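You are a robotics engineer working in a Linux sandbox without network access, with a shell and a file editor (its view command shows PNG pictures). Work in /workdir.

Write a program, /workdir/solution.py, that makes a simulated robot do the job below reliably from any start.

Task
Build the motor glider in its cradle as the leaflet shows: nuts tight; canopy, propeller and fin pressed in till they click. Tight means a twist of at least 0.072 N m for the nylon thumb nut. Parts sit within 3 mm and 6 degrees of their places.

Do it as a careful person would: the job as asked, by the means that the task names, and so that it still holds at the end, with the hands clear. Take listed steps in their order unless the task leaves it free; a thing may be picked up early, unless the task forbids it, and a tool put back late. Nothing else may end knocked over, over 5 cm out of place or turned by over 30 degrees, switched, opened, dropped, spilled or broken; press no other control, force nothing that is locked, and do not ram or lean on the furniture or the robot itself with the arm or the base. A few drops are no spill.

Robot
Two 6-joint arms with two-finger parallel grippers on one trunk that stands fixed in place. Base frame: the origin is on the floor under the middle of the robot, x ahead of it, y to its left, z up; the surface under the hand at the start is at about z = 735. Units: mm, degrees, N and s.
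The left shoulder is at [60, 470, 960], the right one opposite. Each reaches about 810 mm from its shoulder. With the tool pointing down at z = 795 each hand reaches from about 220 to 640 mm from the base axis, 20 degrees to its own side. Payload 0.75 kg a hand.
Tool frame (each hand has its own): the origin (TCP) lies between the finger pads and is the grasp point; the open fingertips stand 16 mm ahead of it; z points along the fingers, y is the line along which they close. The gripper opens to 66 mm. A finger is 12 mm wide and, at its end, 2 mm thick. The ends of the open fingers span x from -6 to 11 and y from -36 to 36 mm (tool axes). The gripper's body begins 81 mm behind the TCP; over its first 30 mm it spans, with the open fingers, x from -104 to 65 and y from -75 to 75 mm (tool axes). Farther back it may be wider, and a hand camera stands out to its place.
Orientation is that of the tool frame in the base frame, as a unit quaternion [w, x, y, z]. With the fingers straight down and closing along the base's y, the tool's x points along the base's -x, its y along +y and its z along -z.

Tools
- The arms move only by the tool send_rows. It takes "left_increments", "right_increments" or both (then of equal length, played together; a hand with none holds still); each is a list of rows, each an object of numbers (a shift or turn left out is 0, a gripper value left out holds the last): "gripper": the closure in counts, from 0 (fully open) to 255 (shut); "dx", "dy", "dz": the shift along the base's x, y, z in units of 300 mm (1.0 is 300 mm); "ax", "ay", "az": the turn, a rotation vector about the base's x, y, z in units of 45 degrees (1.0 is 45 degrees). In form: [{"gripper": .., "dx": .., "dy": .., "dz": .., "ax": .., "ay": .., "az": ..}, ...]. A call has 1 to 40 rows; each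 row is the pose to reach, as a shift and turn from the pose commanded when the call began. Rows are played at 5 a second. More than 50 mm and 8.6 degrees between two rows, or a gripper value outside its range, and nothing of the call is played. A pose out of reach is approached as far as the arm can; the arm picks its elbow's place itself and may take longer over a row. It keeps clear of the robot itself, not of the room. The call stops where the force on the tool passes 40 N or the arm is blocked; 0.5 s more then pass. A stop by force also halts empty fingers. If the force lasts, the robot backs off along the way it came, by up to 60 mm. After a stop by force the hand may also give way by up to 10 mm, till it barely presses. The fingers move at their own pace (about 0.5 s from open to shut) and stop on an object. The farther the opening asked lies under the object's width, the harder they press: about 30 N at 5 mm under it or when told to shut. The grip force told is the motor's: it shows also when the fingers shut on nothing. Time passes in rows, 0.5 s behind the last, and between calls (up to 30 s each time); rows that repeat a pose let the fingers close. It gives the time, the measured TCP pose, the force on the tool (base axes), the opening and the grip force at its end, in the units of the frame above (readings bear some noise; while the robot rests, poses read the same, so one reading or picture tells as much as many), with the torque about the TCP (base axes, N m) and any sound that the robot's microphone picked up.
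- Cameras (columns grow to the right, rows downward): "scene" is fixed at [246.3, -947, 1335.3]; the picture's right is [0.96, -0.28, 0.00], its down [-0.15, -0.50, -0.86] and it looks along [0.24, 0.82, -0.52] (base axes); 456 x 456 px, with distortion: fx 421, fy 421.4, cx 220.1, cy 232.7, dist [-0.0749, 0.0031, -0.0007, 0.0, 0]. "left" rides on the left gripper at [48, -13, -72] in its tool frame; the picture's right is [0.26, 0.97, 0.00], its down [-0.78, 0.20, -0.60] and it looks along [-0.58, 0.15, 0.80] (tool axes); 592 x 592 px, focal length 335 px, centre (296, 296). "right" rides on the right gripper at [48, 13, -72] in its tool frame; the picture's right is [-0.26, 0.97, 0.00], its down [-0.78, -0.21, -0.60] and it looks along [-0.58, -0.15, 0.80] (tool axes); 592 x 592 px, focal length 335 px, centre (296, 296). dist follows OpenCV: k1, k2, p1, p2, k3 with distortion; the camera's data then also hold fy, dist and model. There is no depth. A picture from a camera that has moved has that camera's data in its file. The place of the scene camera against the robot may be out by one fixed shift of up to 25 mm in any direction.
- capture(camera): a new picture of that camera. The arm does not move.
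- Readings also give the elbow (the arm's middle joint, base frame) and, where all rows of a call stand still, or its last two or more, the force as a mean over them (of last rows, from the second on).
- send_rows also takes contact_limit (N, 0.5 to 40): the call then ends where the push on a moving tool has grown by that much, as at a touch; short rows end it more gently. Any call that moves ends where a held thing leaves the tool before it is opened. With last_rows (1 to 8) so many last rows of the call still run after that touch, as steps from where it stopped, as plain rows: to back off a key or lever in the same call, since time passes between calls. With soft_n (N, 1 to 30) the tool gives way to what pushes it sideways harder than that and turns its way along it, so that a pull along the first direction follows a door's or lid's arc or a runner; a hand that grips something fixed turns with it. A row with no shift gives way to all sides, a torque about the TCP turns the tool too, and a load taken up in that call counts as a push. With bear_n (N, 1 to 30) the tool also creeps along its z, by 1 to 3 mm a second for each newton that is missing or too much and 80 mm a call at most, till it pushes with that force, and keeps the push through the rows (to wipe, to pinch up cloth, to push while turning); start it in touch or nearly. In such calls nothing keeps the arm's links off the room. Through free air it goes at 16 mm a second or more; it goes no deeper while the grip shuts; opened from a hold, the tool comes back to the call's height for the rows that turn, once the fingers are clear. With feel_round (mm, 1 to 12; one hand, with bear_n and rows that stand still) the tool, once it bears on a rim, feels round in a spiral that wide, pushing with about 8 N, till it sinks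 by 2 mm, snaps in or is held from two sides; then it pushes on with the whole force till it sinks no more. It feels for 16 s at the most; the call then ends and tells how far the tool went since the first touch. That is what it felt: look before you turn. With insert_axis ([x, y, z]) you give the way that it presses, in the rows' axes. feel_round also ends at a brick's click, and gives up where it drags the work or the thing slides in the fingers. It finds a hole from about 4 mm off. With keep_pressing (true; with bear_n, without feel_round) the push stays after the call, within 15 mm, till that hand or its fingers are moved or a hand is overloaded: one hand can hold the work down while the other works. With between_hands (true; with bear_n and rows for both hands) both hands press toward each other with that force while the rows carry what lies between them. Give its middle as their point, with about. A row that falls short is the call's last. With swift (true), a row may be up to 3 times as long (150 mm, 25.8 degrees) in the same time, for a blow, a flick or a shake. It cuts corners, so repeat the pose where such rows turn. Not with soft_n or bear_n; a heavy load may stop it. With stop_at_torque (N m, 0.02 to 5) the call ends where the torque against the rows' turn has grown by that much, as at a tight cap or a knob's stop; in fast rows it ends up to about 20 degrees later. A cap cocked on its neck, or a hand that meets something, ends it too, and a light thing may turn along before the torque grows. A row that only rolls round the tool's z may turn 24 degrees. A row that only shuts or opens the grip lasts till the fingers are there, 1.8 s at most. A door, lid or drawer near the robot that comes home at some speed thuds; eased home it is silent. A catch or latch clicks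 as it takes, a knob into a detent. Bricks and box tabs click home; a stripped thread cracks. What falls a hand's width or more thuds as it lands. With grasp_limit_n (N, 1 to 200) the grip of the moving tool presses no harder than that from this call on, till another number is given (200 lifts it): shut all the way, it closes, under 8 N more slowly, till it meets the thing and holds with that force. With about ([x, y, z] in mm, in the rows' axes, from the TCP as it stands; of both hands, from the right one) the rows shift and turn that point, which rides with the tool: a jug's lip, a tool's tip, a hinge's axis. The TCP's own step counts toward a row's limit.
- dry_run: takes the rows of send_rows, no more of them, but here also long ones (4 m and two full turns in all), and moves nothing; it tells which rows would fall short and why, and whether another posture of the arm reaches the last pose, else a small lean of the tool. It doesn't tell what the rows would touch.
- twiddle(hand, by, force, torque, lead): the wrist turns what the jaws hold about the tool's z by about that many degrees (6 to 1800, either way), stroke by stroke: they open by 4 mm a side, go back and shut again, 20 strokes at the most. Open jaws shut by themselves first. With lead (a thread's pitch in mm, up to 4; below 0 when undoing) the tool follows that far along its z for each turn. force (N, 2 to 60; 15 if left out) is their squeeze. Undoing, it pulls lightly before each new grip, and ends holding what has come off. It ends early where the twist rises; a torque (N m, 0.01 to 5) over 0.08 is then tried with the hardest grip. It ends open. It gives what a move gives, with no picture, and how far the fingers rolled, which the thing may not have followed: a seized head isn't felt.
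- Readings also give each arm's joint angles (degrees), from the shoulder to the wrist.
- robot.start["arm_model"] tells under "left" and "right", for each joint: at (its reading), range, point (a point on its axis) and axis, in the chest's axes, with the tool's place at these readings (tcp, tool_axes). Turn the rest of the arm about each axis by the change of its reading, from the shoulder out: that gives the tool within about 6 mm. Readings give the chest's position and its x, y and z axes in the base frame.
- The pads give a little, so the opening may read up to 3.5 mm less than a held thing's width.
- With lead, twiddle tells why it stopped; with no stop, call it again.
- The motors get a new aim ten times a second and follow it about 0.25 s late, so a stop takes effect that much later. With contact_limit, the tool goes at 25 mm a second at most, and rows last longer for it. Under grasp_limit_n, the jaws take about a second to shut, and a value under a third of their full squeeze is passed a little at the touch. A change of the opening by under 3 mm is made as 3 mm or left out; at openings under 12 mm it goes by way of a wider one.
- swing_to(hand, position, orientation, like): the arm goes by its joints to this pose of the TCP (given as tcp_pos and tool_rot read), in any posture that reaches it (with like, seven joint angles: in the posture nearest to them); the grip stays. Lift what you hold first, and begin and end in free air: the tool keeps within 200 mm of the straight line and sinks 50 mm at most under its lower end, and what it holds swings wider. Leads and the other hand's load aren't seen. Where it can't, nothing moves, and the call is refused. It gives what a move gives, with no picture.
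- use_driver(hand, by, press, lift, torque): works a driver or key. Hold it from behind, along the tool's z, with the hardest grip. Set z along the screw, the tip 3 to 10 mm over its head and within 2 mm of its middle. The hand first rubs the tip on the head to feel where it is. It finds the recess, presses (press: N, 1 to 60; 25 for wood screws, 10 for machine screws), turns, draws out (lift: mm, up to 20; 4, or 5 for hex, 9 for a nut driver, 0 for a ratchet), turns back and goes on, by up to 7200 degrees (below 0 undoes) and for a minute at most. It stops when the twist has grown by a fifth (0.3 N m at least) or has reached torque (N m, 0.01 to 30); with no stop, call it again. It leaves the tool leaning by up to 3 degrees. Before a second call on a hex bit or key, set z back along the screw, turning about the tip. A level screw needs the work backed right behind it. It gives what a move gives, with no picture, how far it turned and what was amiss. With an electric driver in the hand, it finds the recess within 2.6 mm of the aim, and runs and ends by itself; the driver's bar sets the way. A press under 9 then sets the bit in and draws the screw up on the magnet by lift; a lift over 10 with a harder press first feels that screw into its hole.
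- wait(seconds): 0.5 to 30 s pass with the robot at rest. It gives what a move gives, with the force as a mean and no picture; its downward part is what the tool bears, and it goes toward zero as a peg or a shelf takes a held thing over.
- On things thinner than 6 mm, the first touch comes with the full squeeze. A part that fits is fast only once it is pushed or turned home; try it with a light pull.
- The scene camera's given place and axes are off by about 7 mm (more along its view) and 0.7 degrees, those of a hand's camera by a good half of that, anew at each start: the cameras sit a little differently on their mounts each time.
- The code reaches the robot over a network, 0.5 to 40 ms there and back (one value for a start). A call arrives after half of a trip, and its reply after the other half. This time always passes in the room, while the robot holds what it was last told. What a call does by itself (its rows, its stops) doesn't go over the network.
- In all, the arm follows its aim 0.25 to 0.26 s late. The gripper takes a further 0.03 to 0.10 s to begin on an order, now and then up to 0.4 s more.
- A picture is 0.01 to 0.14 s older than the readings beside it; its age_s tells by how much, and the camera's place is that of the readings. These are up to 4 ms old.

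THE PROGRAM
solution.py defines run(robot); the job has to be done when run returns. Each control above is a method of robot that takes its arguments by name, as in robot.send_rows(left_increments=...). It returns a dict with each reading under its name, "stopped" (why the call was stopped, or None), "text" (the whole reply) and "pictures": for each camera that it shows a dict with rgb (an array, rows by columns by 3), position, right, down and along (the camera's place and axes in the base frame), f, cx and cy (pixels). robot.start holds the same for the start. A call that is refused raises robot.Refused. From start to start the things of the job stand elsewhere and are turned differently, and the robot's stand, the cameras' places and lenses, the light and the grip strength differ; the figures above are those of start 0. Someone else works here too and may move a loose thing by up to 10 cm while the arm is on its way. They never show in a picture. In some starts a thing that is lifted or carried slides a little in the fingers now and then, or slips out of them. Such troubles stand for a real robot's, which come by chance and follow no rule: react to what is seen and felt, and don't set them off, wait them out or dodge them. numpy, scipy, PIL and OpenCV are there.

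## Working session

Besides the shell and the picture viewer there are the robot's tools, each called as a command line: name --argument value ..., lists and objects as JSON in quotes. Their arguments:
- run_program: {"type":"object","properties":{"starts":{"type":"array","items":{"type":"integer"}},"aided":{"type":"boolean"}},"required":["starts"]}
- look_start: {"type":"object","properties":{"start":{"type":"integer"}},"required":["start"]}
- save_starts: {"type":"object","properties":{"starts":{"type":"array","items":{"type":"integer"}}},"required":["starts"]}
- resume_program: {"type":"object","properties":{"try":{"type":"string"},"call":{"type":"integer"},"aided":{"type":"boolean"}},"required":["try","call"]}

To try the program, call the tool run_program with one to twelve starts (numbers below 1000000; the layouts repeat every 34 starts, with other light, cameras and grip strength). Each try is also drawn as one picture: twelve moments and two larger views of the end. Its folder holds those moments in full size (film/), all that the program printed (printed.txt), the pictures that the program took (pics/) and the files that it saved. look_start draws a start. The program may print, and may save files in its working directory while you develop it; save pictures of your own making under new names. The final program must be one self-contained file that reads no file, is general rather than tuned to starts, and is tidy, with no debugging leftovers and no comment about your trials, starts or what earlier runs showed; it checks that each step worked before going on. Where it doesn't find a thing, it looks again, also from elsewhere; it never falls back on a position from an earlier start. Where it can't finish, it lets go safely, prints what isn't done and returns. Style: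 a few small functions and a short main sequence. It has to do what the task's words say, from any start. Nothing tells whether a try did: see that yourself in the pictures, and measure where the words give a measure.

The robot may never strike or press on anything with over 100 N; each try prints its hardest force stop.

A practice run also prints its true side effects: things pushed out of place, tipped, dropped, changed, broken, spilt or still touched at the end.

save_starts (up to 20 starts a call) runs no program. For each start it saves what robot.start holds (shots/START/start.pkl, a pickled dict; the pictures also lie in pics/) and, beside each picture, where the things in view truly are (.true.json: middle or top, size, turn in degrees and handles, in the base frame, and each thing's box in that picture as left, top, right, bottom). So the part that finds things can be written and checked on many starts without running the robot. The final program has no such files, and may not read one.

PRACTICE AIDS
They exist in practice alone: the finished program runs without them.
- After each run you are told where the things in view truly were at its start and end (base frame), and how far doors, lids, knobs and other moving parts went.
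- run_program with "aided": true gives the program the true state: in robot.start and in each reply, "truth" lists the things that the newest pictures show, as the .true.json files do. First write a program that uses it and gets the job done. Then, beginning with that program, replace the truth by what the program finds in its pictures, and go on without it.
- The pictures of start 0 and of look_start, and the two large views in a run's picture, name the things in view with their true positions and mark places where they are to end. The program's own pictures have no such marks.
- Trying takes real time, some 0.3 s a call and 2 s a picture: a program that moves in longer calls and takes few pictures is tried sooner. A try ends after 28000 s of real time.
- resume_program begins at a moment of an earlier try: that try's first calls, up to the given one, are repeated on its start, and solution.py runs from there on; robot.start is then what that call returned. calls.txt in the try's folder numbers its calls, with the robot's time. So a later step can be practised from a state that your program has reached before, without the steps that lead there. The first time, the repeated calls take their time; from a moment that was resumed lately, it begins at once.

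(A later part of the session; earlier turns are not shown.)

```bash
cd /workdir; cat src/h_job.py
```

```text
from g_find import *  #DEV


# ---------------------------------------------------------------- taking and putting down

def rehearse(arm, goal, straight, way=Z):
    """Practises an approach short of its end, until the hand arrives on the mark."""
    for attempt in range(4):
        arm.close_in(goal, straight, way)
        miss = arm.miss(goal, apply(goal, PINCH))
        note('rehearsed', miss)  #DEV
        if norm(miss[:3]) < 2.5:
            break


def arrive(arm, goal, straight, way=Z):
    """Comes to a pose, again if the hand ends off the mark."""
    for attempt in range(6):
        arm.close_in(goal, straight, way)
        miss = arm.miss(goal, apply(goal, PINCH))
        note('arrived', miss, arm.force)  #DEV
        if norm(miss[:3]) < 1.6 + 0.4 * attempt:
            return
        if miss[:3] @ way > 3 and arm.force @ way > 7:
            break
    raise Trouble('the hand does not get there')


def take(bench, arm, part, grip, hold, gap):
    """Grips a part with the tool at a pose in the part's frame; it ends in the grip of that number."""
    width, tool = part.widths[grip], part.frame @ hold
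    pinch, points = apply(tool, PINCH), apply(part.frame, part.cloud)
    rise = points[norm((points - pinch)[:, :2], axis=1) < 45, 2].max() - pinch[2] + 6
    rise = max(rise, bench.headroom(apply(tool, hand_cloud(gap)[0]), part))
    bench.travel(arm, pose((rise + 10) * Z) @ tool @ pose(-25 * Z), gap)
    view = arm.look()
    if not measure(bench, arm, view, part, part.frame) and len(view.samples(part.shape, part.frame, screens(bench, arm, part))[0]) > 20:
        part.lose(pinch)
        raise Trouble(f'the {part.name} is not where it was')
    if norm(apply(part.frame @ hold, PINCH) - pinch) > 6 and not bench.opening(part, part.frame, hold, width):
        raise Trouble(f'the {part.name} needs another grip')
    rehearse(arm, pose((rise + 2) * Z) @ part.frame @ hold, min(rise, 18))
    measure(bench, arm, arm.look(), part, part.frame)
    arrive(arm, part.frame @ hold, rise)
    arm.grip(0, part.squeeze)
    arm.step([np.zeros(6)] * 2)
    arm.load, arm.hold, arm.width = part, inv(arm.tool) @ part.frame, width
    note('gripped', arm.gap, arm.squeeze, width, between(hold, inv(arm.hold))[:3], arm.force)  #DEV
    if not arm.holds():
        raise Trouble(f'the {part.name} was missed')
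    arm.hold[1, 3] -= apply(arm.hold @ hold, PINCH)[1]
    skew = rotvec(inv(part.grips[grip]) @ hold)
    measure_load(bench, arm, arm.look(), spread(2, 1, 1, 2, 1, 3), np.linspace(skew, 0 * skew, 1 + round(norm(skew) / 6)))


def lift(bench, arm):
    """Raises the part just gripped clear of the things round it."""
    part, shift, start = arm.load, bench.way_out(arm), arm.tool
    part.source, part.frame = part.frame if apply(start, PINCH)[2] < 45 else part.source, None
    height = max(part.depth + 15, bench.headroom(apply(start, arm.cloud(arm.gap)) + shift))
    note('lift', shift, height)  #DEV
    for step in ([5 * Z, 5 * Z + shift] if shift.any() else []) + [height * Z + shift]:
        arm.glide(pose(step) @ start)


def release(bench, arm):
    """Opens the fingers, slowly where foam has to spring back, and draws them clear."""
    part = arm.load
    part.frame, arm.load = arm.tool @ arm.hold, None
    gap = bench.opening(part, part.frame, inv(arm.hold), arm.width) or arm.width + 7
    if part.foam and arm.gap < arm.width - 4:
        arm.step([np.zeros(6)] * 12, np.linspace(arm.gap, arm.width + 3.5, 12))
    arm.grip(gap)
    arm.glide(pose(35 * Z) @ arm.tool)


def look_at_load(bench, arm, doubt):
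    view = arm.look()
    if not arm.holds():
        raise Trouble(f'the {arm.load.name} has slipped out')
    measure_load(bench, arm, view, doubt)
    return view


def put_down(bench, arm, frame):
    """Sets the held part down on the board."""
    bench.travel(arm, pose(40 * Z) @ frame @ inv(arm.hold))
    look_at_load(bench, arm, spread(0.7, 0.3, 0.7, 0.3, 1, 0.3))
    goal = frame @ inv(arm.hold)
    rehearse(arm, pose(12 * Z) @ goal, 12)
    arm.close_in(pose(-Z) @ goal, 12)
    arm.push(goal, -Z, frame[:3, 3], 2)
    arm.relax()
    part = arm.load
    release(bench, arm)
    part.frame = moved(frame, (part.frame - frame)[:3, 3] * (1, 1, 0))


# ---------------------------------------------------------------- seating

def seat_at(bench, part, height):
    return bench.fuselage @ pose(part.way * (part.thread + height)) @ part.seat


def holding(bench, arm, height):
    """The tool's pose with the held part that far out of its seat."""
    return seat_at(bench, arm.load, height) @ inv(arm.hold)


def offset(bench, arm):
    """How far the held part is out of its seat, and how far beside it."""
    shift = between(seat_at(bench, arm.load, 0), arm.tool @ arm.hold)[:3]
    return shift @ arm.load.way, shift - shift @ arm.load.way * arm.load.way


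def check_load(bench, arm, slid, sunk):
    """Measures the held part and the glider from where the hand is."""
    view = look_at_load(bench, arm, spread(0.7, 0.3, 0.7, 0.5, 2, 0.3))
    measure_glider(bench, arm, view, seat_at(bench, arm.load, arm.load.depth)[:3, 3], slid, sunk)
    note('offset', *offset(bench, arm), rotvec(arm.tool @ arm.hold @ inv(seat_at(bench, arm.load, 0))))  #DEV


def peephole(bench, arm):
    """A pose near the seat in which the held part hides little of it."""
    part, mouth, choices = arm.load, seat_at(bench, arm.load, arm.load.depth)[:3, 3], []
    for shift in ((0, 0, 25), (-30, 0, 25), (30, 0, 25), (0, -45, 30), (0, 45, 30), (0, 70, 25), (-65, 0, 25), (65, 0, 25)):
        tool = pose(shift) @ holding(bench, arm, part.depth + 5)
        view = View.planned(tool @ arm.mount)
        points, tangents, _ = view.samples(bench.glider, bench.fuselage, [(part.shape, tool @ arm.hold), (fingers(arm.gap), tool)])
        weights = 1 / (1 + (norm(apply(bench.fuselage, points) - mouth, axis=1) / 60) ** 2)
        free = room(bench.obstacles(), apply(tool @ arm.hold, part.cloud)) > 10
        choices.append((min(*(weights @ tangents[:, :2] ** 2), 12) - norm(shift) / 15 + 100 * free - min(strain(arm.joints_at(tool)), 50), tool))
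    return max(choices, key=lambda choice: choice[0])[1]


def hover(bench, arm):
    """Measures the seat, and brings the held part in front of it."""
    part = arm.load
    bench.travel(arm, peephole(bench, arm))
    check_load(bench, arm, 3, 0.3)
    tool = holding(bench, arm, part.depth * part.drops)
    if room(bench.obstacles(), apply(tool, hand_cloud(arm.gap)[0])) < -2 or strain(arm.joints_at(tool), 6) == np.inf:
        raise Trouble(f'the {part.name} sits badly in the fingers')
    rehearse(arm, holding(bench, arm, part.depth + 7), 12, part.way)
    check_load(bench, arm, 0.3, 0.3)


def enter(bench, arm):
    """Offers the held part to its seat, in the end also a little beside it; tells whether it went in instead of meeting the rim."""
    part, allowance = arm.load, np.zeros(3)
    past, across = min(7, 0.65 * part.depth), np.cross(part.way, X)
    height = part.depth - past
    for attempt, dither in enumerate(1.2 * np.array(5 * [0 * X] + [X, across, -X, -across])):
        arm.close_in(pose(allowance + dither) @ holding(bench, arm, height), 12 - allowance @ part.way, part.way)
        out, aside = offset(bench, arm)
        note('peck', out - height, aside, arm.force)  #DEV
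        allowance = (aside - dither) * (1 - 1.2 / max(norm(aside - dither), 2)) + (out - height) * part.way
        if out < height + 3 or attempt % 3 == 2:
            check_load(bench, arm, 1, 2)
            out, aside = offset(bench, arm)
            if out < height + past / 2 and norm(aside) < 2.5:
                return True
    return False


def poise(bench, arm):
    """Brings the held part exactly over its seat, to drop in when it is let go; tells whether it is there."""
    part, allowance = arm.load, np.zeros(3)
    for attempt in range(14):
        arm.close_in(pose(allowance) @ holding(bench, arm, part.depth + 0.5), 8)
        out, aside = offset(bench, arm)
        note('poise', out, aside, arm.force)  #DEV
        allowance = 0.4 * aside
        if norm(aside) < 0.5 + attempt / 25 and out < part.depth + 2:
            return True
    return False


def press(bench, arm):
    """Pushes the held part home, lightly or harder and harder until it clicks; tells whether it got there."""
    part, allowance = arm.load, np.zeros(3)
    for force in np.arange(3, 11 if part.name == 'canopy' else 21, 2.5) if part.clicks else [2]:
        arm.push(pose(allowance) @ holding(bench, arm, 0), -force * part.way, seat_at(bench, part, 0)[:3, 3], 2)
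        out, aside = offset(bench, arm)
        allowance -= 0.7 * aside
        note('push', force, out, aside, arm.force)  #DEV
        if part.clicked or norm(aside) > 5:
            break
    arm.relax()
    return part.clicked or (part.way @ Z and out < 2.5)


def fingertip(point, lean, azimuth=0):
    """The pose of the shut fingers at a point, leaning away from the robot."""
    turn = rot(azimuth * Z) @ rot((180 - lean) * Y)
    return pose(point - turn @ PINCH, turn)


def touch(bench, arm, tool):
    """Brings the shut fingers down to a pose."""
    bench.travel(arm, pose(40 * Z) @ tool, 0)
    arm.look()
    rehearse(arm, pose(15 * Z) @ tool, 10)
    arm.close_in(tool, 15)


def handiest(bench, point):
    """The arm that comes down on a point most upright, and its pose there."""
    choices = []
    for arm, lean, skew in itertools.product(bench.arms, range(0, 36, 2), (0, -25, 25)):
        tool = fingertip(point, lean, arm.joints_at(fingertip(point, 0))[0] + skew)
        choices.append((lean + abs(skew) / 5 + 2 * strain(arm.joints_at(pose(20 * Z) @ tool)), arm, tool))
    return min(choices, key=lambda choice: choice[0])[1:]


def tamp(bench, part):
    """Presses on top of a part that lies in its seat, until it clicks if it is one that does; gives the arm."""
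    crown = apply(seat_at(bench, part, 0), part.crown)
    arm, tool = handiest(bench, crown)
    touch(bench, arm, pose(Z) @ tool)
    for force in np.arange(4, 17, 2.5) if part.clicks else [4]:
        arm.push(tool, -force * Z, crown, 2)
        part.clicked |= arm.clicked
        note('tamp', force, arm.miss(tool, crown)[:3], arm.force)  #DEV
        if arm.clicked or norm(arm.miss(tool, crown)[:2]) > 6:
            break
    withdraw(arm)
    arm.grip(66)
    return arm


def withdraw(arm):
    arm.relax()
    arm.glide(pose(40 * Z) @ arm.tool)


# ---------------------------------------------------------------- the board

HANDY, NEAREST, LONGEST_PULL = 430, 385, 150
MIDDLE_POST = [((-13, 0, 38), 20, 40)]
END_HOLDERS = [((-10, 379, 3), 20, 10), ((-13, 145, 38), 20, 40)], [((-25, -285, 3), 32, 10), ((96, -385, 3), 30, 20)]


def take_hold(bench, arm, handles):
    """Grips the first free one of some fixtures of the board, each a point with a width and a lean; tells whether it has."""
    for point, width, lean in handles:
        tool, (cloud, slack) = fingertip(np.array(point), lean), hand_cloud(width + 20)
        way = -tool[:3, 2]
        if room(bench.obstacles()[1:], apply(tool, cloud), slack) > 1:
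            bench.travel(arm, pose(50 * way + 15 * Z) @ tool, width + 20)
            arm.look()
            rehearse(arm, pose(25 * way) @ tool, 12, way)
            arrive(arm, tool, 25, way)
            arm.grip(0)
            note('handle', arm.side, arm.gap, arm.miss(tool, point))  #DEV
            if abs(arm.gap - width) < 4:
                return True
            arm.glide(pose(45 * way) @ arm.tool, width + 20)
    return False


def haul(bench, arms, stroke, force):
    """Slides the board with the hands that hold it, each giving that force along x, and finds it again."""
    starts, rows = [arm.tool for arm in arms], {}
    shares = (1 - np.cos(np.pi * np.clip(np.arange(-4, 36) / 28, 0, 1))) / 2
    efforts = np.interp(np.arange(40), (-1, 4, 32, 37), (0, force, force, 0))
    for arm, start in zip(arms, starts):
        path = [pose(share * stroke) @ start for share in shares]
        aims = [arm.pushing(tool, effort * X, apply(tool, PINCH)) for tool, effort in zip(path, efforts)]
        rows[arm.side + '_increments'] = as_rows([between(tool_for(arm.joints), tool_for(aim)) for aim in aims])
    reply = bench.robot.send_rows(**rows)
    for arm in arms:
        arm.read(reply)
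    shift = np.mean([(arm.tool - start)[:3, 3] for arm, start in zip(arms, starts)], 0) * (1, 1, 0)
    note('stroke', [between(start, arm.tool) for arm, start in zip(arms, starts)], arms[0].force)  #DEV
    for arm in bench.arms:
        arm.board_moved(shift)
    for arm in arms:
        arm.grip(arm.gap + 20)
        arm.glide(pose(-45 * arm.tool[:3, 2] + 10 * Z) @ arm.tool)
    for part in bench.parts:
        if part.frame is not None and apply(part.frame, part.cloud)[:, 2].min() < -3:
            part.lose(part.frame[:3, 3] - shift)
    bench.park(*arms[1:])
    for arm in bench.arms:
        find_bearings(bench, arm, 1)
    note('board', [arm.board[:3, 3] for arm in bench.arms], [heading(arm.board) for arm in bench.arms])  #DEV


def draw_board(bench, distance):
    """Draws the board nearer by the cradle's middle post; tells whether it has come."""
    arm, before = max(bench.arms, key=lambda arm: arm.joints_at(fingertip(MIDDLE_POST[0][0], 40))[2]), bench.board_distance()
    for attempt in range(3):
        if bench.board_distance() > distance + 16 + 18 * (distance == HANDY) and take_hold(bench, arm, MIDDLE_POST):
            haul(bench, [arm], (distance - bench.board_distance()) * (X - 0.1 * np.sign(arm.shoulder[1]) * Y), -11)
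    return bench.board_distance() < before - 8


def return_board(bench):
    """Pushes the board back to where it stood, by the holders near its ends."""
    for attempt in range(3):
        stroke = (bench.board_home - bench.board_place()) * (1, 1, 0)
        if norm(stroke) < 20:
            return
        bench.park(*bench.arms)
        arms = [arm for arm, handles in zip(bench.arms, END_HOLDERS) if take_hold(bench, arm, handles)]
        if arms:
            haul(bench, arms, stroke, 12 * unit(stroke)[0] / len(arms))
    raise Trouble('the board is not back in its place')


def hold_board(bench, arm):
    """Presses the board down with the shut fingers, so that it stays put under a push from the side."""
    cloud, slack = hand_cloud(0)
    tools = [fingertip(point, lean) for point in corners(np.arange(-30, 91, 15), np.arange(-390, -239, 15), [0]) for lean in (0, 10, 20)]
    for tool in sorted(tools, key=lambda tool: strain(arm.joints_at(tool)) + 5 * tool[2, 2]):
        if room(bench.things(), apply(tool, cloud), slack) > 15:
            touch(bench, arm, tool)
            arm.push(tool, -25 * Z, apply(tool, PINCH))
            return


# ---------------------------------------------------------------- the nuts

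def roll(arm, turns, gaps):
    """Opens the fingers and rolls the wrist through some angles, with a gap for each; gives the reason of a stop."""
    turns = np.r_[np.linspace(arm.joints[5], turns[0], 4), turns] - arm.joints[5]
    return arm.rows(np.outer(turns, np.r_[0, 0, 0, tool_for(arm.joints)[:3, 2]]), 4 * [22] + gaps)


def straddle(bench, nut, height):
    """Brings the open fingertips of the handier arm down round a nut on its stud; gives that arm."""
    arm, tool = handiest(bench, seat_at(bench, nut, height)[:3, 3])
    tool = inv(bench.fuselage) @ tool @ pose(1.2 * X)
    bench.travel(arm, pose(30 * Z) @ bench.fuselage @ tool, 24)
    inspect(bench, nut, arm)
    if not entered(bench, nut):
        raise Trouble('the nut is not on its stud')
    rehearse(arm, pose(14 * Z) @ bench.fuselage @ tool, 12)
    arrive(arm, bench.fuselage @ tool, 14)
    return arm


def unstraddle(arm, middle):
    roll(arm, [middle], [24])
    arm.glide(pose(35 * Z) @ arm.tool)


def resists(arm, middle):
    """Twists the nut firmly, and tells whether it holds out against that."""
    roll(arm, 2 * [middle - 20], 2 * [10.5])
    stopped = arm.rows(np.outer(np.arange(5, 41, 5), np.r_[0, 0, 0, tool_for(arm.joints)[:3, 2]]), 10.5, stop_at_torque=0.09)
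    note('twist', stopped, arm.joints[5] - middle, -arm.moment @ tool_for(arm.joints)[:3, 2], arm.gap, arm.squeeze)  #DEV
    return 'torque' in stopped and 12.5 < arm.gap < 19


def run_down(bench, nut):
    """Spins a nut down its stud with light strokes of the wrist; tells whether it has come to a stop."""
    arm, stalled, stroke = straddle(bench, nut, 5), False, np.linspace(-34, 34, 4)
    middle, batches = arm.joints[5], misfit(bench, nut)[0] / 0.5
    for batch in range(int(max(batches, 0)) + 6):
        if batch > batches - 1 and (stalled := resists(arm, middle)):
            break
        stopped = roll(arm, middle + np.tile(np.r_[-stroke, stroke], 5)[4:], (5 * (4 * [22] + 4 * [13]))[4:])
        note('strokes', arm.gap, arm.squeeze, apply(arm.tool, PINCH), arm.force)  #DEV
        if not 13.5 < arm.gap < 23 or (stopped and 'left the tool' not in stopped):
            break
    unstraddle(arm, middle)
    return stalled


def tighten(bench, nut):
    """Runs a nut down until it stops, and makes sure with a fresh grip that it is tight and lies on the wing."""
    for attempt in range(4):
        if run_down(bench, nut):
            arm = straddle(bench, nut, 0)
            middle = arm.joints[5]
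            tight = resists(arm, middle)
            unstraddle(arm, middle)
            inspect(bench, nut, arm)
            if tight and is_home(bench, nut):
                return
    raise Trouble('the nut does not get tight')
```

```bash
cd /workdir; cat src/i_main.py; cat dev/harness.py dev/x14.py
```

```text
from h_job import *  #DEV


# ---------------------------------------------------------------- the job

def plan_carry(bench, part, aside):
    """Finds a part and a way to carry it; if there is none, draws the board nearer or lets the fingers graze things."""
    while True:
        search(bench, [part])
        if plan := bench.plan(part, aside):
            return plan
        nearer = max(bench.board_distance() - 45, NEAREST, bench.board_home[0] - LONGEST_PULL)
        if nearer > bench.board_distance() - 16 or not draw_board(bench, nearer):
            break
    if plan := bench.plan(part, aside, 2.5) or bench.plan(part, aside, 5):
        return plan
    part.lose(part.frame[:3, 3])
    raise Trouble(f'the {part.name} cannot be reached')


def carry(bench, part, aside=False):
    """Picks a part up. Gives the arm if its grip suits the seat; else puts the part where it can be taken better."""
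    arm, grip, part.frame, hold, gap, goal, last = plan_carry(bench, part, aside)
    note('PLAN', part.name, arm.side, grip, last, angle((part.frame @ hold)[:3, 2], -Z), angle((goal @ part.grips[grip])[:3, 2], -Z), goal[:3, 3])  #DEV
    try:
        take(bench, arm, part, grip, hold, gap)
    except Trouble:
        part.shun(grip)
        raise
    lift(bench, arm)
    if last and not aside:
        part.seat = pose(part.seat[:3, 3], (inv(bench.fuselage) @ goal)[:3, :3])
        return arm
    put_down(bench, arm, goal)
    return None


def keep_in_reach(bench, nut):
    """Moves a nut aside if the wing would be in the way of taking it."""
    for attempt in range(3):
        search(bench, [nut])
        if not bench.stays_in_reach(nut):
            carry(bench, nut, True)


def let_go(bench, arm):
    """Leaves the held part at its seat, and looks how it lies unless it has clicked."""
    part = arm.load
    release(bench, arm)
    if bench.other(arm).aim is not None:
        withdraw(bench.other(arm))
    if not part.clicked:
        inspect(bench, part, arm)


def seat(bench, part):
    """Fetches a part and puts it in its seat."""
    arm = next(filter(None, (carry(bench, part) for _ in range(4))), None)
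    if arm is None:
        raise Trouble(f'no good grip on the {part.name}')
    if not part.way @ Z:
        hold_board(bench, bench.other(arm))
    for attempt in range(3):
        hover(bench, arm)
        note('CP', 'over%d' % bench.parts.index(part))  #DEV
        if poise(bench, arm) if part.drops else enter(bench, arm) and (part.thread or press(bench, arm)):
            return let_go(bench, arm)
        arm.glide(pose((part.depth + 10) * part.way) @ arm.tool)
    raise Trouble(f'the {part.name} does not go in')


def push_home(bench, part):
    """Presses a part that is in its seat all the way in."""
    if part.crown is not None:
        inspect(bench, part, tamp(bench, part))
    else:
        arm, grip, part.frame, hold, gap, *_ = plan_carry(bench, part, False)
        if not part.way @ Z:
            hold_board(bench, bench.other(arm))
        take(bench, arm, part, grip, hold, gap)
        press(bench, arm)
        let_go(bench, arm)
    part.clicked |= part.clicks and is_flush(bench, part)


def install(bench, part):
    """Builds one part in, and makes sure of it."""
    search(bench, [part])
    if part.stuck or not (part.clicked or entered(bench, part)):
        part.stuck = False
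        seat(bench, part)
    if part.thread and entered(bench, part):
        note('CP', 'on%d' % bench.parts.index(part))  #DEV
        tighten(bench, part)
    elif entered(bench, part) and not is_home(bench, part):
        push_home(bench, part)
        part.stuck = not is_home(bench, part)
    if not is_home(bench, part):
        raise Trouble(f'the {part.name} does not sit right')
    bench.set_done(part, True)
    note('CP', 'done%d' % bench.parts.index(part))  #DEV


def recheck(bench, part):
    """Looks at a part that was built in, presses it if it is one that clicks, and takes it off the list if it is not home."""
    bench.set_done(part, False)
    part.frame, part.clicked = bench.fuselage @ part.seat, False
    inspect(bench, part)
    if part.clicks and entered(bench, part):
        push_home(bench, part)
        part.clicked |= bool(misfit(bench, part)[0] < 3)
    bench.set_done(part, is_home(bench, part))


def secure(bench):
    """Presses the parts that click once more, for as long as one of them has been heard to pop out."""
    for name in ('canopy', 'fin', 'propeller'):
        for part in bench.parts:
            if part.name == name and part.done and bench.unsnapped() > 0:
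                recheck(bench, part)


def recover(bench):
    """Gets both hands empty and clear after something has gone wrong."""
    for arm in sorted(bench.arms, key=lambda arm: arm.load is not None):
        arm.relax()
        part, pinch = arm.load, apply(arm.tool, PINCH)
        if part is not None and (part.clicked or arm.holds() and part.frame is not None):
            release(bench, arm)
        elif part is not None and arm.holds():
            arm.glide(pose((part.depth + 10) * part.way + 10 * Z) @ arm.tool)
            put_down(bench, arm, part.source)
            if part.home is None:
                part.lose(part.frame[:3, 3], True)
        elif part is not None or pinch[2] < 130:
            arm.load = None
            arm.grip(min(max(arm.gap, arm.width if part else 0) + 8, 66))
            arm.glide(pose(45 * Z) @ arm.tool)
            if part is not None:
                part.lose(pinch, True)
                if norm((pinch - seat_at(bench, part, 0)[:3, 3])[:2]) < part.shape.solids[0].radius + 8:
                    part.frame = seat_at(bench, part, 0)
                    inspect(bench, part)


def persist(bench, tries, task, *arguments):
    """Does a task, again after each mishap; tells whether it got done."""
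    for attempt in range(tries):
        try:
            if bench.upset:
                recover(bench)
            bench.upset = False
            task(bench, *arguments)
            return True
        except Exception as trouble:
            print(f'{task.__name__}: {trouble}')
            note('TROUBLE', task.__name__, trouble if isinstance(trouble, Trouble) else __import__('traceback').format_exc())  #DEV
            bench.upset = True
    return False


def build(bench):
    """Builds the parts in, in the leaflet's order, as far as that works."""
    while (part := next((part for part in bench.parts if not part.done), None)) and part.tries < 12:
        before, part.tries = bench.parts[bench.parts.index(part) - 1], part.tries + 1
        if part.name == 'propeller' and part.tries == 1:
            for nut in bench.parts[-2:]:
                persist(bench, 3, keep_in_reach, nut)
        if part.tries % 4 == 3 and before.done and not before.clicks:
            persist(bench, 1, recheck, before)
        elif persist(bench, 1, install, part):
            persist(bench, 1, secure)


def park_both(bench):
    bench.park(*bench.arms)


def run(robot):
    bench = Bench(robot)
    if persist(bench, 3, wake):
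        persist(bench, 3, draw_board, HANDY)
        note('CP', 'pulled')  #DEV
        persist(bench, 1, search, bench.parts)
        note('CP', 'found')  #DEV
        build(bench)
        if not persist(bench, 3, return_board):
            print('Not done: putting the board back')
        persist(bench, 2, secure)
    persist(bench, 3, park_both)
    missing = [part.name for part in bench.parts if not part.done] + ['a click that has popped out'] * (bench.unsnapped() > 0)
    print(f"Not done: {', '.join(missing)}" if missing else 'The glider is built.')
import sys,os,pickle,time,re
sys.path[:0]=['/workdir/src','/workdir/dev']
import numpy as np
np.set_printoptions(precision=2,suppress=True,linewidth=200)
import a_geom,d_arm,f_plan
from a_geom import *
S=dict(n=0,t=0,truth={},views=0,bench=None,tag='')
def fmt(a): return '%.2f'%a if isinstance(a,(float,np.floating)) else re.sub(r'\s+',' ',str(a))
def say(*a):
    if a[0]=='CP': return checkpoint(a[1])
    with open('log.txt','a') as f: f.write('%d %.0fs v%d '%(S['n'],S['t'],S['views']-1)+' '.join(map(fmt,a))+'\n')
    if a[0]=='TROUBLE' and 'Traceback' in str(a[-1]): print(a[-1]);checkpoint('crash');raise Stop()
a_geom.HOOKS[:]=[say]
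class Stop(BaseException): pass
class Logged:
    def __init__(s,r): s.r=r;s.start=r.start;s.Refused=r.Refused;s.keep(r.start)
    def keep(s,r):
        for t in r.get('truth') or []:
            old=[u for u in S['truth'].get(t['name'],[]) if norm(np.subtract(u['centre'],t['centre']))>15]
            S['truth'][t['name']]=([t]+old)[:2 if 'nut' in t['name'] or 'servo' in t['name'] else 1]
    def __getattr__(s,name):
        def call(**k):
            if S['t']>S.get('limit',1e9) or os.path.exists('/workdir/STOP') or os.path.exists('STOP'): raise Stop()
            r=getattr(s.r,name)(**k);S['n']+=1;S['t']=r.get('time',S['t']);s.keep(r)
            extra={a:b for a,b in r.items() if not a.startswith(('left','right','chest','time','text','stopped','pictures','truth','stops so','taken'))}
            if r.get('stopped') or extra: say('!!',r.get('stopped') or '',extra)
            if name!='capture':
                with open('calls.pkl','ab') as f: pickle.dump((S['n'],name,k,{a:b for a,b in r.items() if a not in('pictures','truth')}),f)
            return r
        return call
if not hasattr(d_arm.Arm,'look0'):
    d_arm.Arm.look0=d_arm.Arm.look
if not hasattr(d_arm.Arm,'calibrate0'): d_arm.Arm.calibrate0=d_arm.Arm.calibrate
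def calibrate(self,camera,doubt):
    new=between(self.camera_at(self.errors),camera);self.calibrate0(camera,doubt);say('look',self.side[0],'new',new,'res',between(self.camera_at(self.errors),camera))
d_arm.Arm.calibrate=calibrate
def look(self,picture=None,landmarks=None):
    picture=picture or self.capture();v=self.look0(picture,landmarks);B=S['bench']
    if not self.located: say('look',self.side[0],'no grid')
    dump(B,'v%03d.pkl'%S['views'],dict(pic=picture,camera=v.camera,side=self.side,truth=dict(S['truth'])));S['views']+=1
    return v
d_arm.Arm.look=look
def state(B):
    return dict(fuselage=B.fuselage,parts=[{k:v for k,v in p.__dict__.items() if k in('frame','done','seat','lost_at','source','clicked','stuck','upset','tries')} for p in B.parts],
      arms=[{k:(B.parts.index(v) if k=='load' and v is not None else v) for k,v in a.__dict__.items() if k!='robot'} for a in B.arms],extra={k:v for k,v in B.__dict__.items() if k not in('arms','parts','fuselage','robot','glider')})
def dump(B,name,more={}):
    pickle.dump(dict(state=state(B),n=S['n'],**more),open(name,'wb'))
def restore(st,robot=None):
    B=f_plan.Bench.__new__(f_plan.Bench);B.parts=f_plan.kit();B.fuselage=st['fuselage'];B.upset=False;B.arms=[];B.sounds={};B.__dict__.update(st.get('extra',{}))
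    for p,d in zip(B.parts,st['parts']): p.__dict__.update({k:v for k,v in d.items() if k!='seat' or 'seat2' in st.get('extra',{})})
    for d in st['arms']:
        a=d_arm.Arm.__new__(d_arm.Arm);a.aim=None;a.mount_quality=1;a.__dict__.update(d);a.sounds=B.sounds;a.robot=robot
        if a.load is not None: a.load=B.parts[a.load]
        if len(a.errors)==18:
            a.errors=np.r_[a.errors,np.zeros(6)];P=np.zeros((24,24));P[:18,:18]=a.error_doubt*4;P[18:,18:]=d_arm.SCATTER;a.error_doubt=P;a.looked_from=a.joints;a.ready=a.located=True
        B.arms.append(a)
    B.robot=robot;B.glider=f_plan.assembled([p for p in B.parts if p.done])
    return B
def checkpoint(name): say('CHECKPOINT',name,S['n']);dump(S['bench'],'cp_%s.pkl'%name)
def begin(robot,resume=None,n=None):
    R=Logged(robot)
    if resume:
        d=pickle.load(open(resume,'rb'));B=restore(d['state'],R);S['n']=n or d['n']
        for a in B.arms:
            if a.side+'_tcp_pos' in robot.start: a.read(robot.start)
    else: B=f_plan.Bench(R)
    B.seat2=1;S['bench']=B;return R,B
def board():
    t=S['truth']['blue project board'][0];return pose((*t['centre'][:2],747),(0,0,(t['yaw']+180)%180-90))
def from_truth(B,only=None):
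    b=inv(board())
    for name in('battery','receiver','servo','canopy','nut'):
        P=[p for p in B.parts if p.name==name and not p.done and (only is None or p is only)];T=[t for n,l in S['truth'].items() if name in n for t in l if t['centre'][2]<790]
        for p,t in zip(P,T): p.frame=b@pose((*t['centre'][:2],t['foot_top_z'][0]),(0,0,t['yaw']+90))
def truth(name):
    b=inv(board());return [(apply(b,t['centre']),t['yaw']+90+heading(b),t['tilt'],np.array(t['foot_top_z'])-747) for n,l in S['truth'].items() if name in n for t in l]
def start_no(): return int(os.getcwd().split('start')[-1])
from harness import *
import i_main
def run(robot):
    R,B=begin(robot);S['limit']=2000;t0=time.time()
    i_main.Bench=lambda robot:B
    try: i_main.run(R)
    except Stop: say('STOPPED');print('STOPPED', [p.name for p in B.parts if not p.done])
    print('cpu %.0f real %.0f sim %.0f'%(time.process_time(),time.time()-t0,S['t']))
```

```bash
cd /workdir; ls runs | tail -15; cat dev/lg; cat dev/sv.py dev/t3.py dev/calls.py
```

```text
047_start185
047_start186
047_start187
048_start188
048_start189
048_start190
048_start191
048_start192
048_start193
048_start194
048_start195
048_start196
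048_start197
048_start198
048_start204
#!/bin/bash
# usage: lg RUNPREFIX_start [from-line] ; prints the log without look lines
d=$(ls -d /workdir/runs/$1* | head -1); grep -v ' look . new' $d/log.txt | grep -v -E ' (spare|mount|fingers|try) ' | cut -d' ' -f1,3- | sed 's/array//g; s/np.float64//g' | tail -n ${2:-200} | cut -c1-${W:-150}
"""sv.py run v1 v2 ...: draws logged views with the model edges (state of the next view's dump if it exists)"""
from dv import *
from harness import restore
from h_job import *
def rd(r): return sorted(glob.glob(f'/workdir/runs/{r}*'))[0]
def load(r,i):
    d=pickle.load(open(rd(r)+'/v%03d.pkl'%i,'rb'));B=restore(d['state']);arm=B.arms[d['side']=='right'];return B,arm,View(d['pic'],d['camera']),d
if __name__=='__main__':
    ims=[];A=sys.argv[2:];size=int(A.pop(0)[1:]) if A[0][0]=='s' else 592
    for a in A:
        i,*f=a.split(':');B,arm,v,d=load(sys.argv[1],int(i));items=[(FUSELAGE,FUSELAGE_HOME if 'h' in f else B.fuselage),arm.hand]+[((squashed(arm),arm.tool@arm.hold) if p is arm.load else (p.shape,p.frame)) for p in B.parts if p.frame is not None]
        box=None
        for z in f:
            if z.isdigit(): w=int(z);c=v.project(apply(arm.tool,PINCH+(0,0,8)));x0,y0=np.clip(c-w/2,0,592-w).astype(int);box=(x0,y0,w,w)
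        ims.append(lab(draw(v,[] if 'n' in f else items,box=box or (0,0,592,592),size=size,gam=.8),a))
    n=min(len(ims),max(1,1500//size));ims+=[0*ims[0]]*(-len(ims)%n)
    cv2.imwrite('/workdir/pics/m.png',np.vstack([np.hstack(ims[i:i+n]) for i in range(0,len(ims),n)]))
from sv import *
import sys
r=sys.argv[1]
for i in range(int(sys.argv[2]),int(sys.argv[3])+1):
    B,arm,v,d=load(r,i);T=d['truth'];s=''
    for n in sys.argv[4:]:
        t=[l[0] for k,l in T.items() if n in k][0];b=T['blue project board'][0]
        s+=' %s %s %s t%s y%s |'%(n[:3],np.round(np.subtract(t['centre'],[*b['centre'][:2],747]),1).tolist(),np.round(np.subtract(t['foot_top_z'],747),1).tolist(),t['tilt'],t['yaw'])
    print(i,d['n'],s)
import pickle,sys,glob,numpy as np
np.set_printoptions(precision=1,suppress=True,linewidth=200)
def calls(run):
    f=open(glob.glob(f'/workdir/runs/{run}*')[0]+'/calls.pkl','rb');out={}
    while True:
        try: n,name,k,r=pickle.load(f);out[n]=(name,k,r)
        except EOFError: return out
if __name__=='__main__':
    C=calls(sys.argv[1])
    for n in range(int(sys.argv[2]),int(sys.argv[3])+1):
        if n not in C: continue
        name,k,r=C[n];s='left' if 'left_increments' in k else 'right';rows=k.get(s+'_increments',[{}]);l=rows[-1]
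        print(n,r['time'],s[0],len(rows),np.array([l.get(a,0)*300 for a in('dx','dy','dz')]),'g',l.get('gripper'),{a:b for a,b in k.items() if 'incr' not in a},'->',r[s+'_tcp_pos'],r[s+'_finger_gap'],r[s+'_grip_force'],r[s+'_wrist_force'],(r['stopped'] or '')[:60],r.get('heard',''))
```

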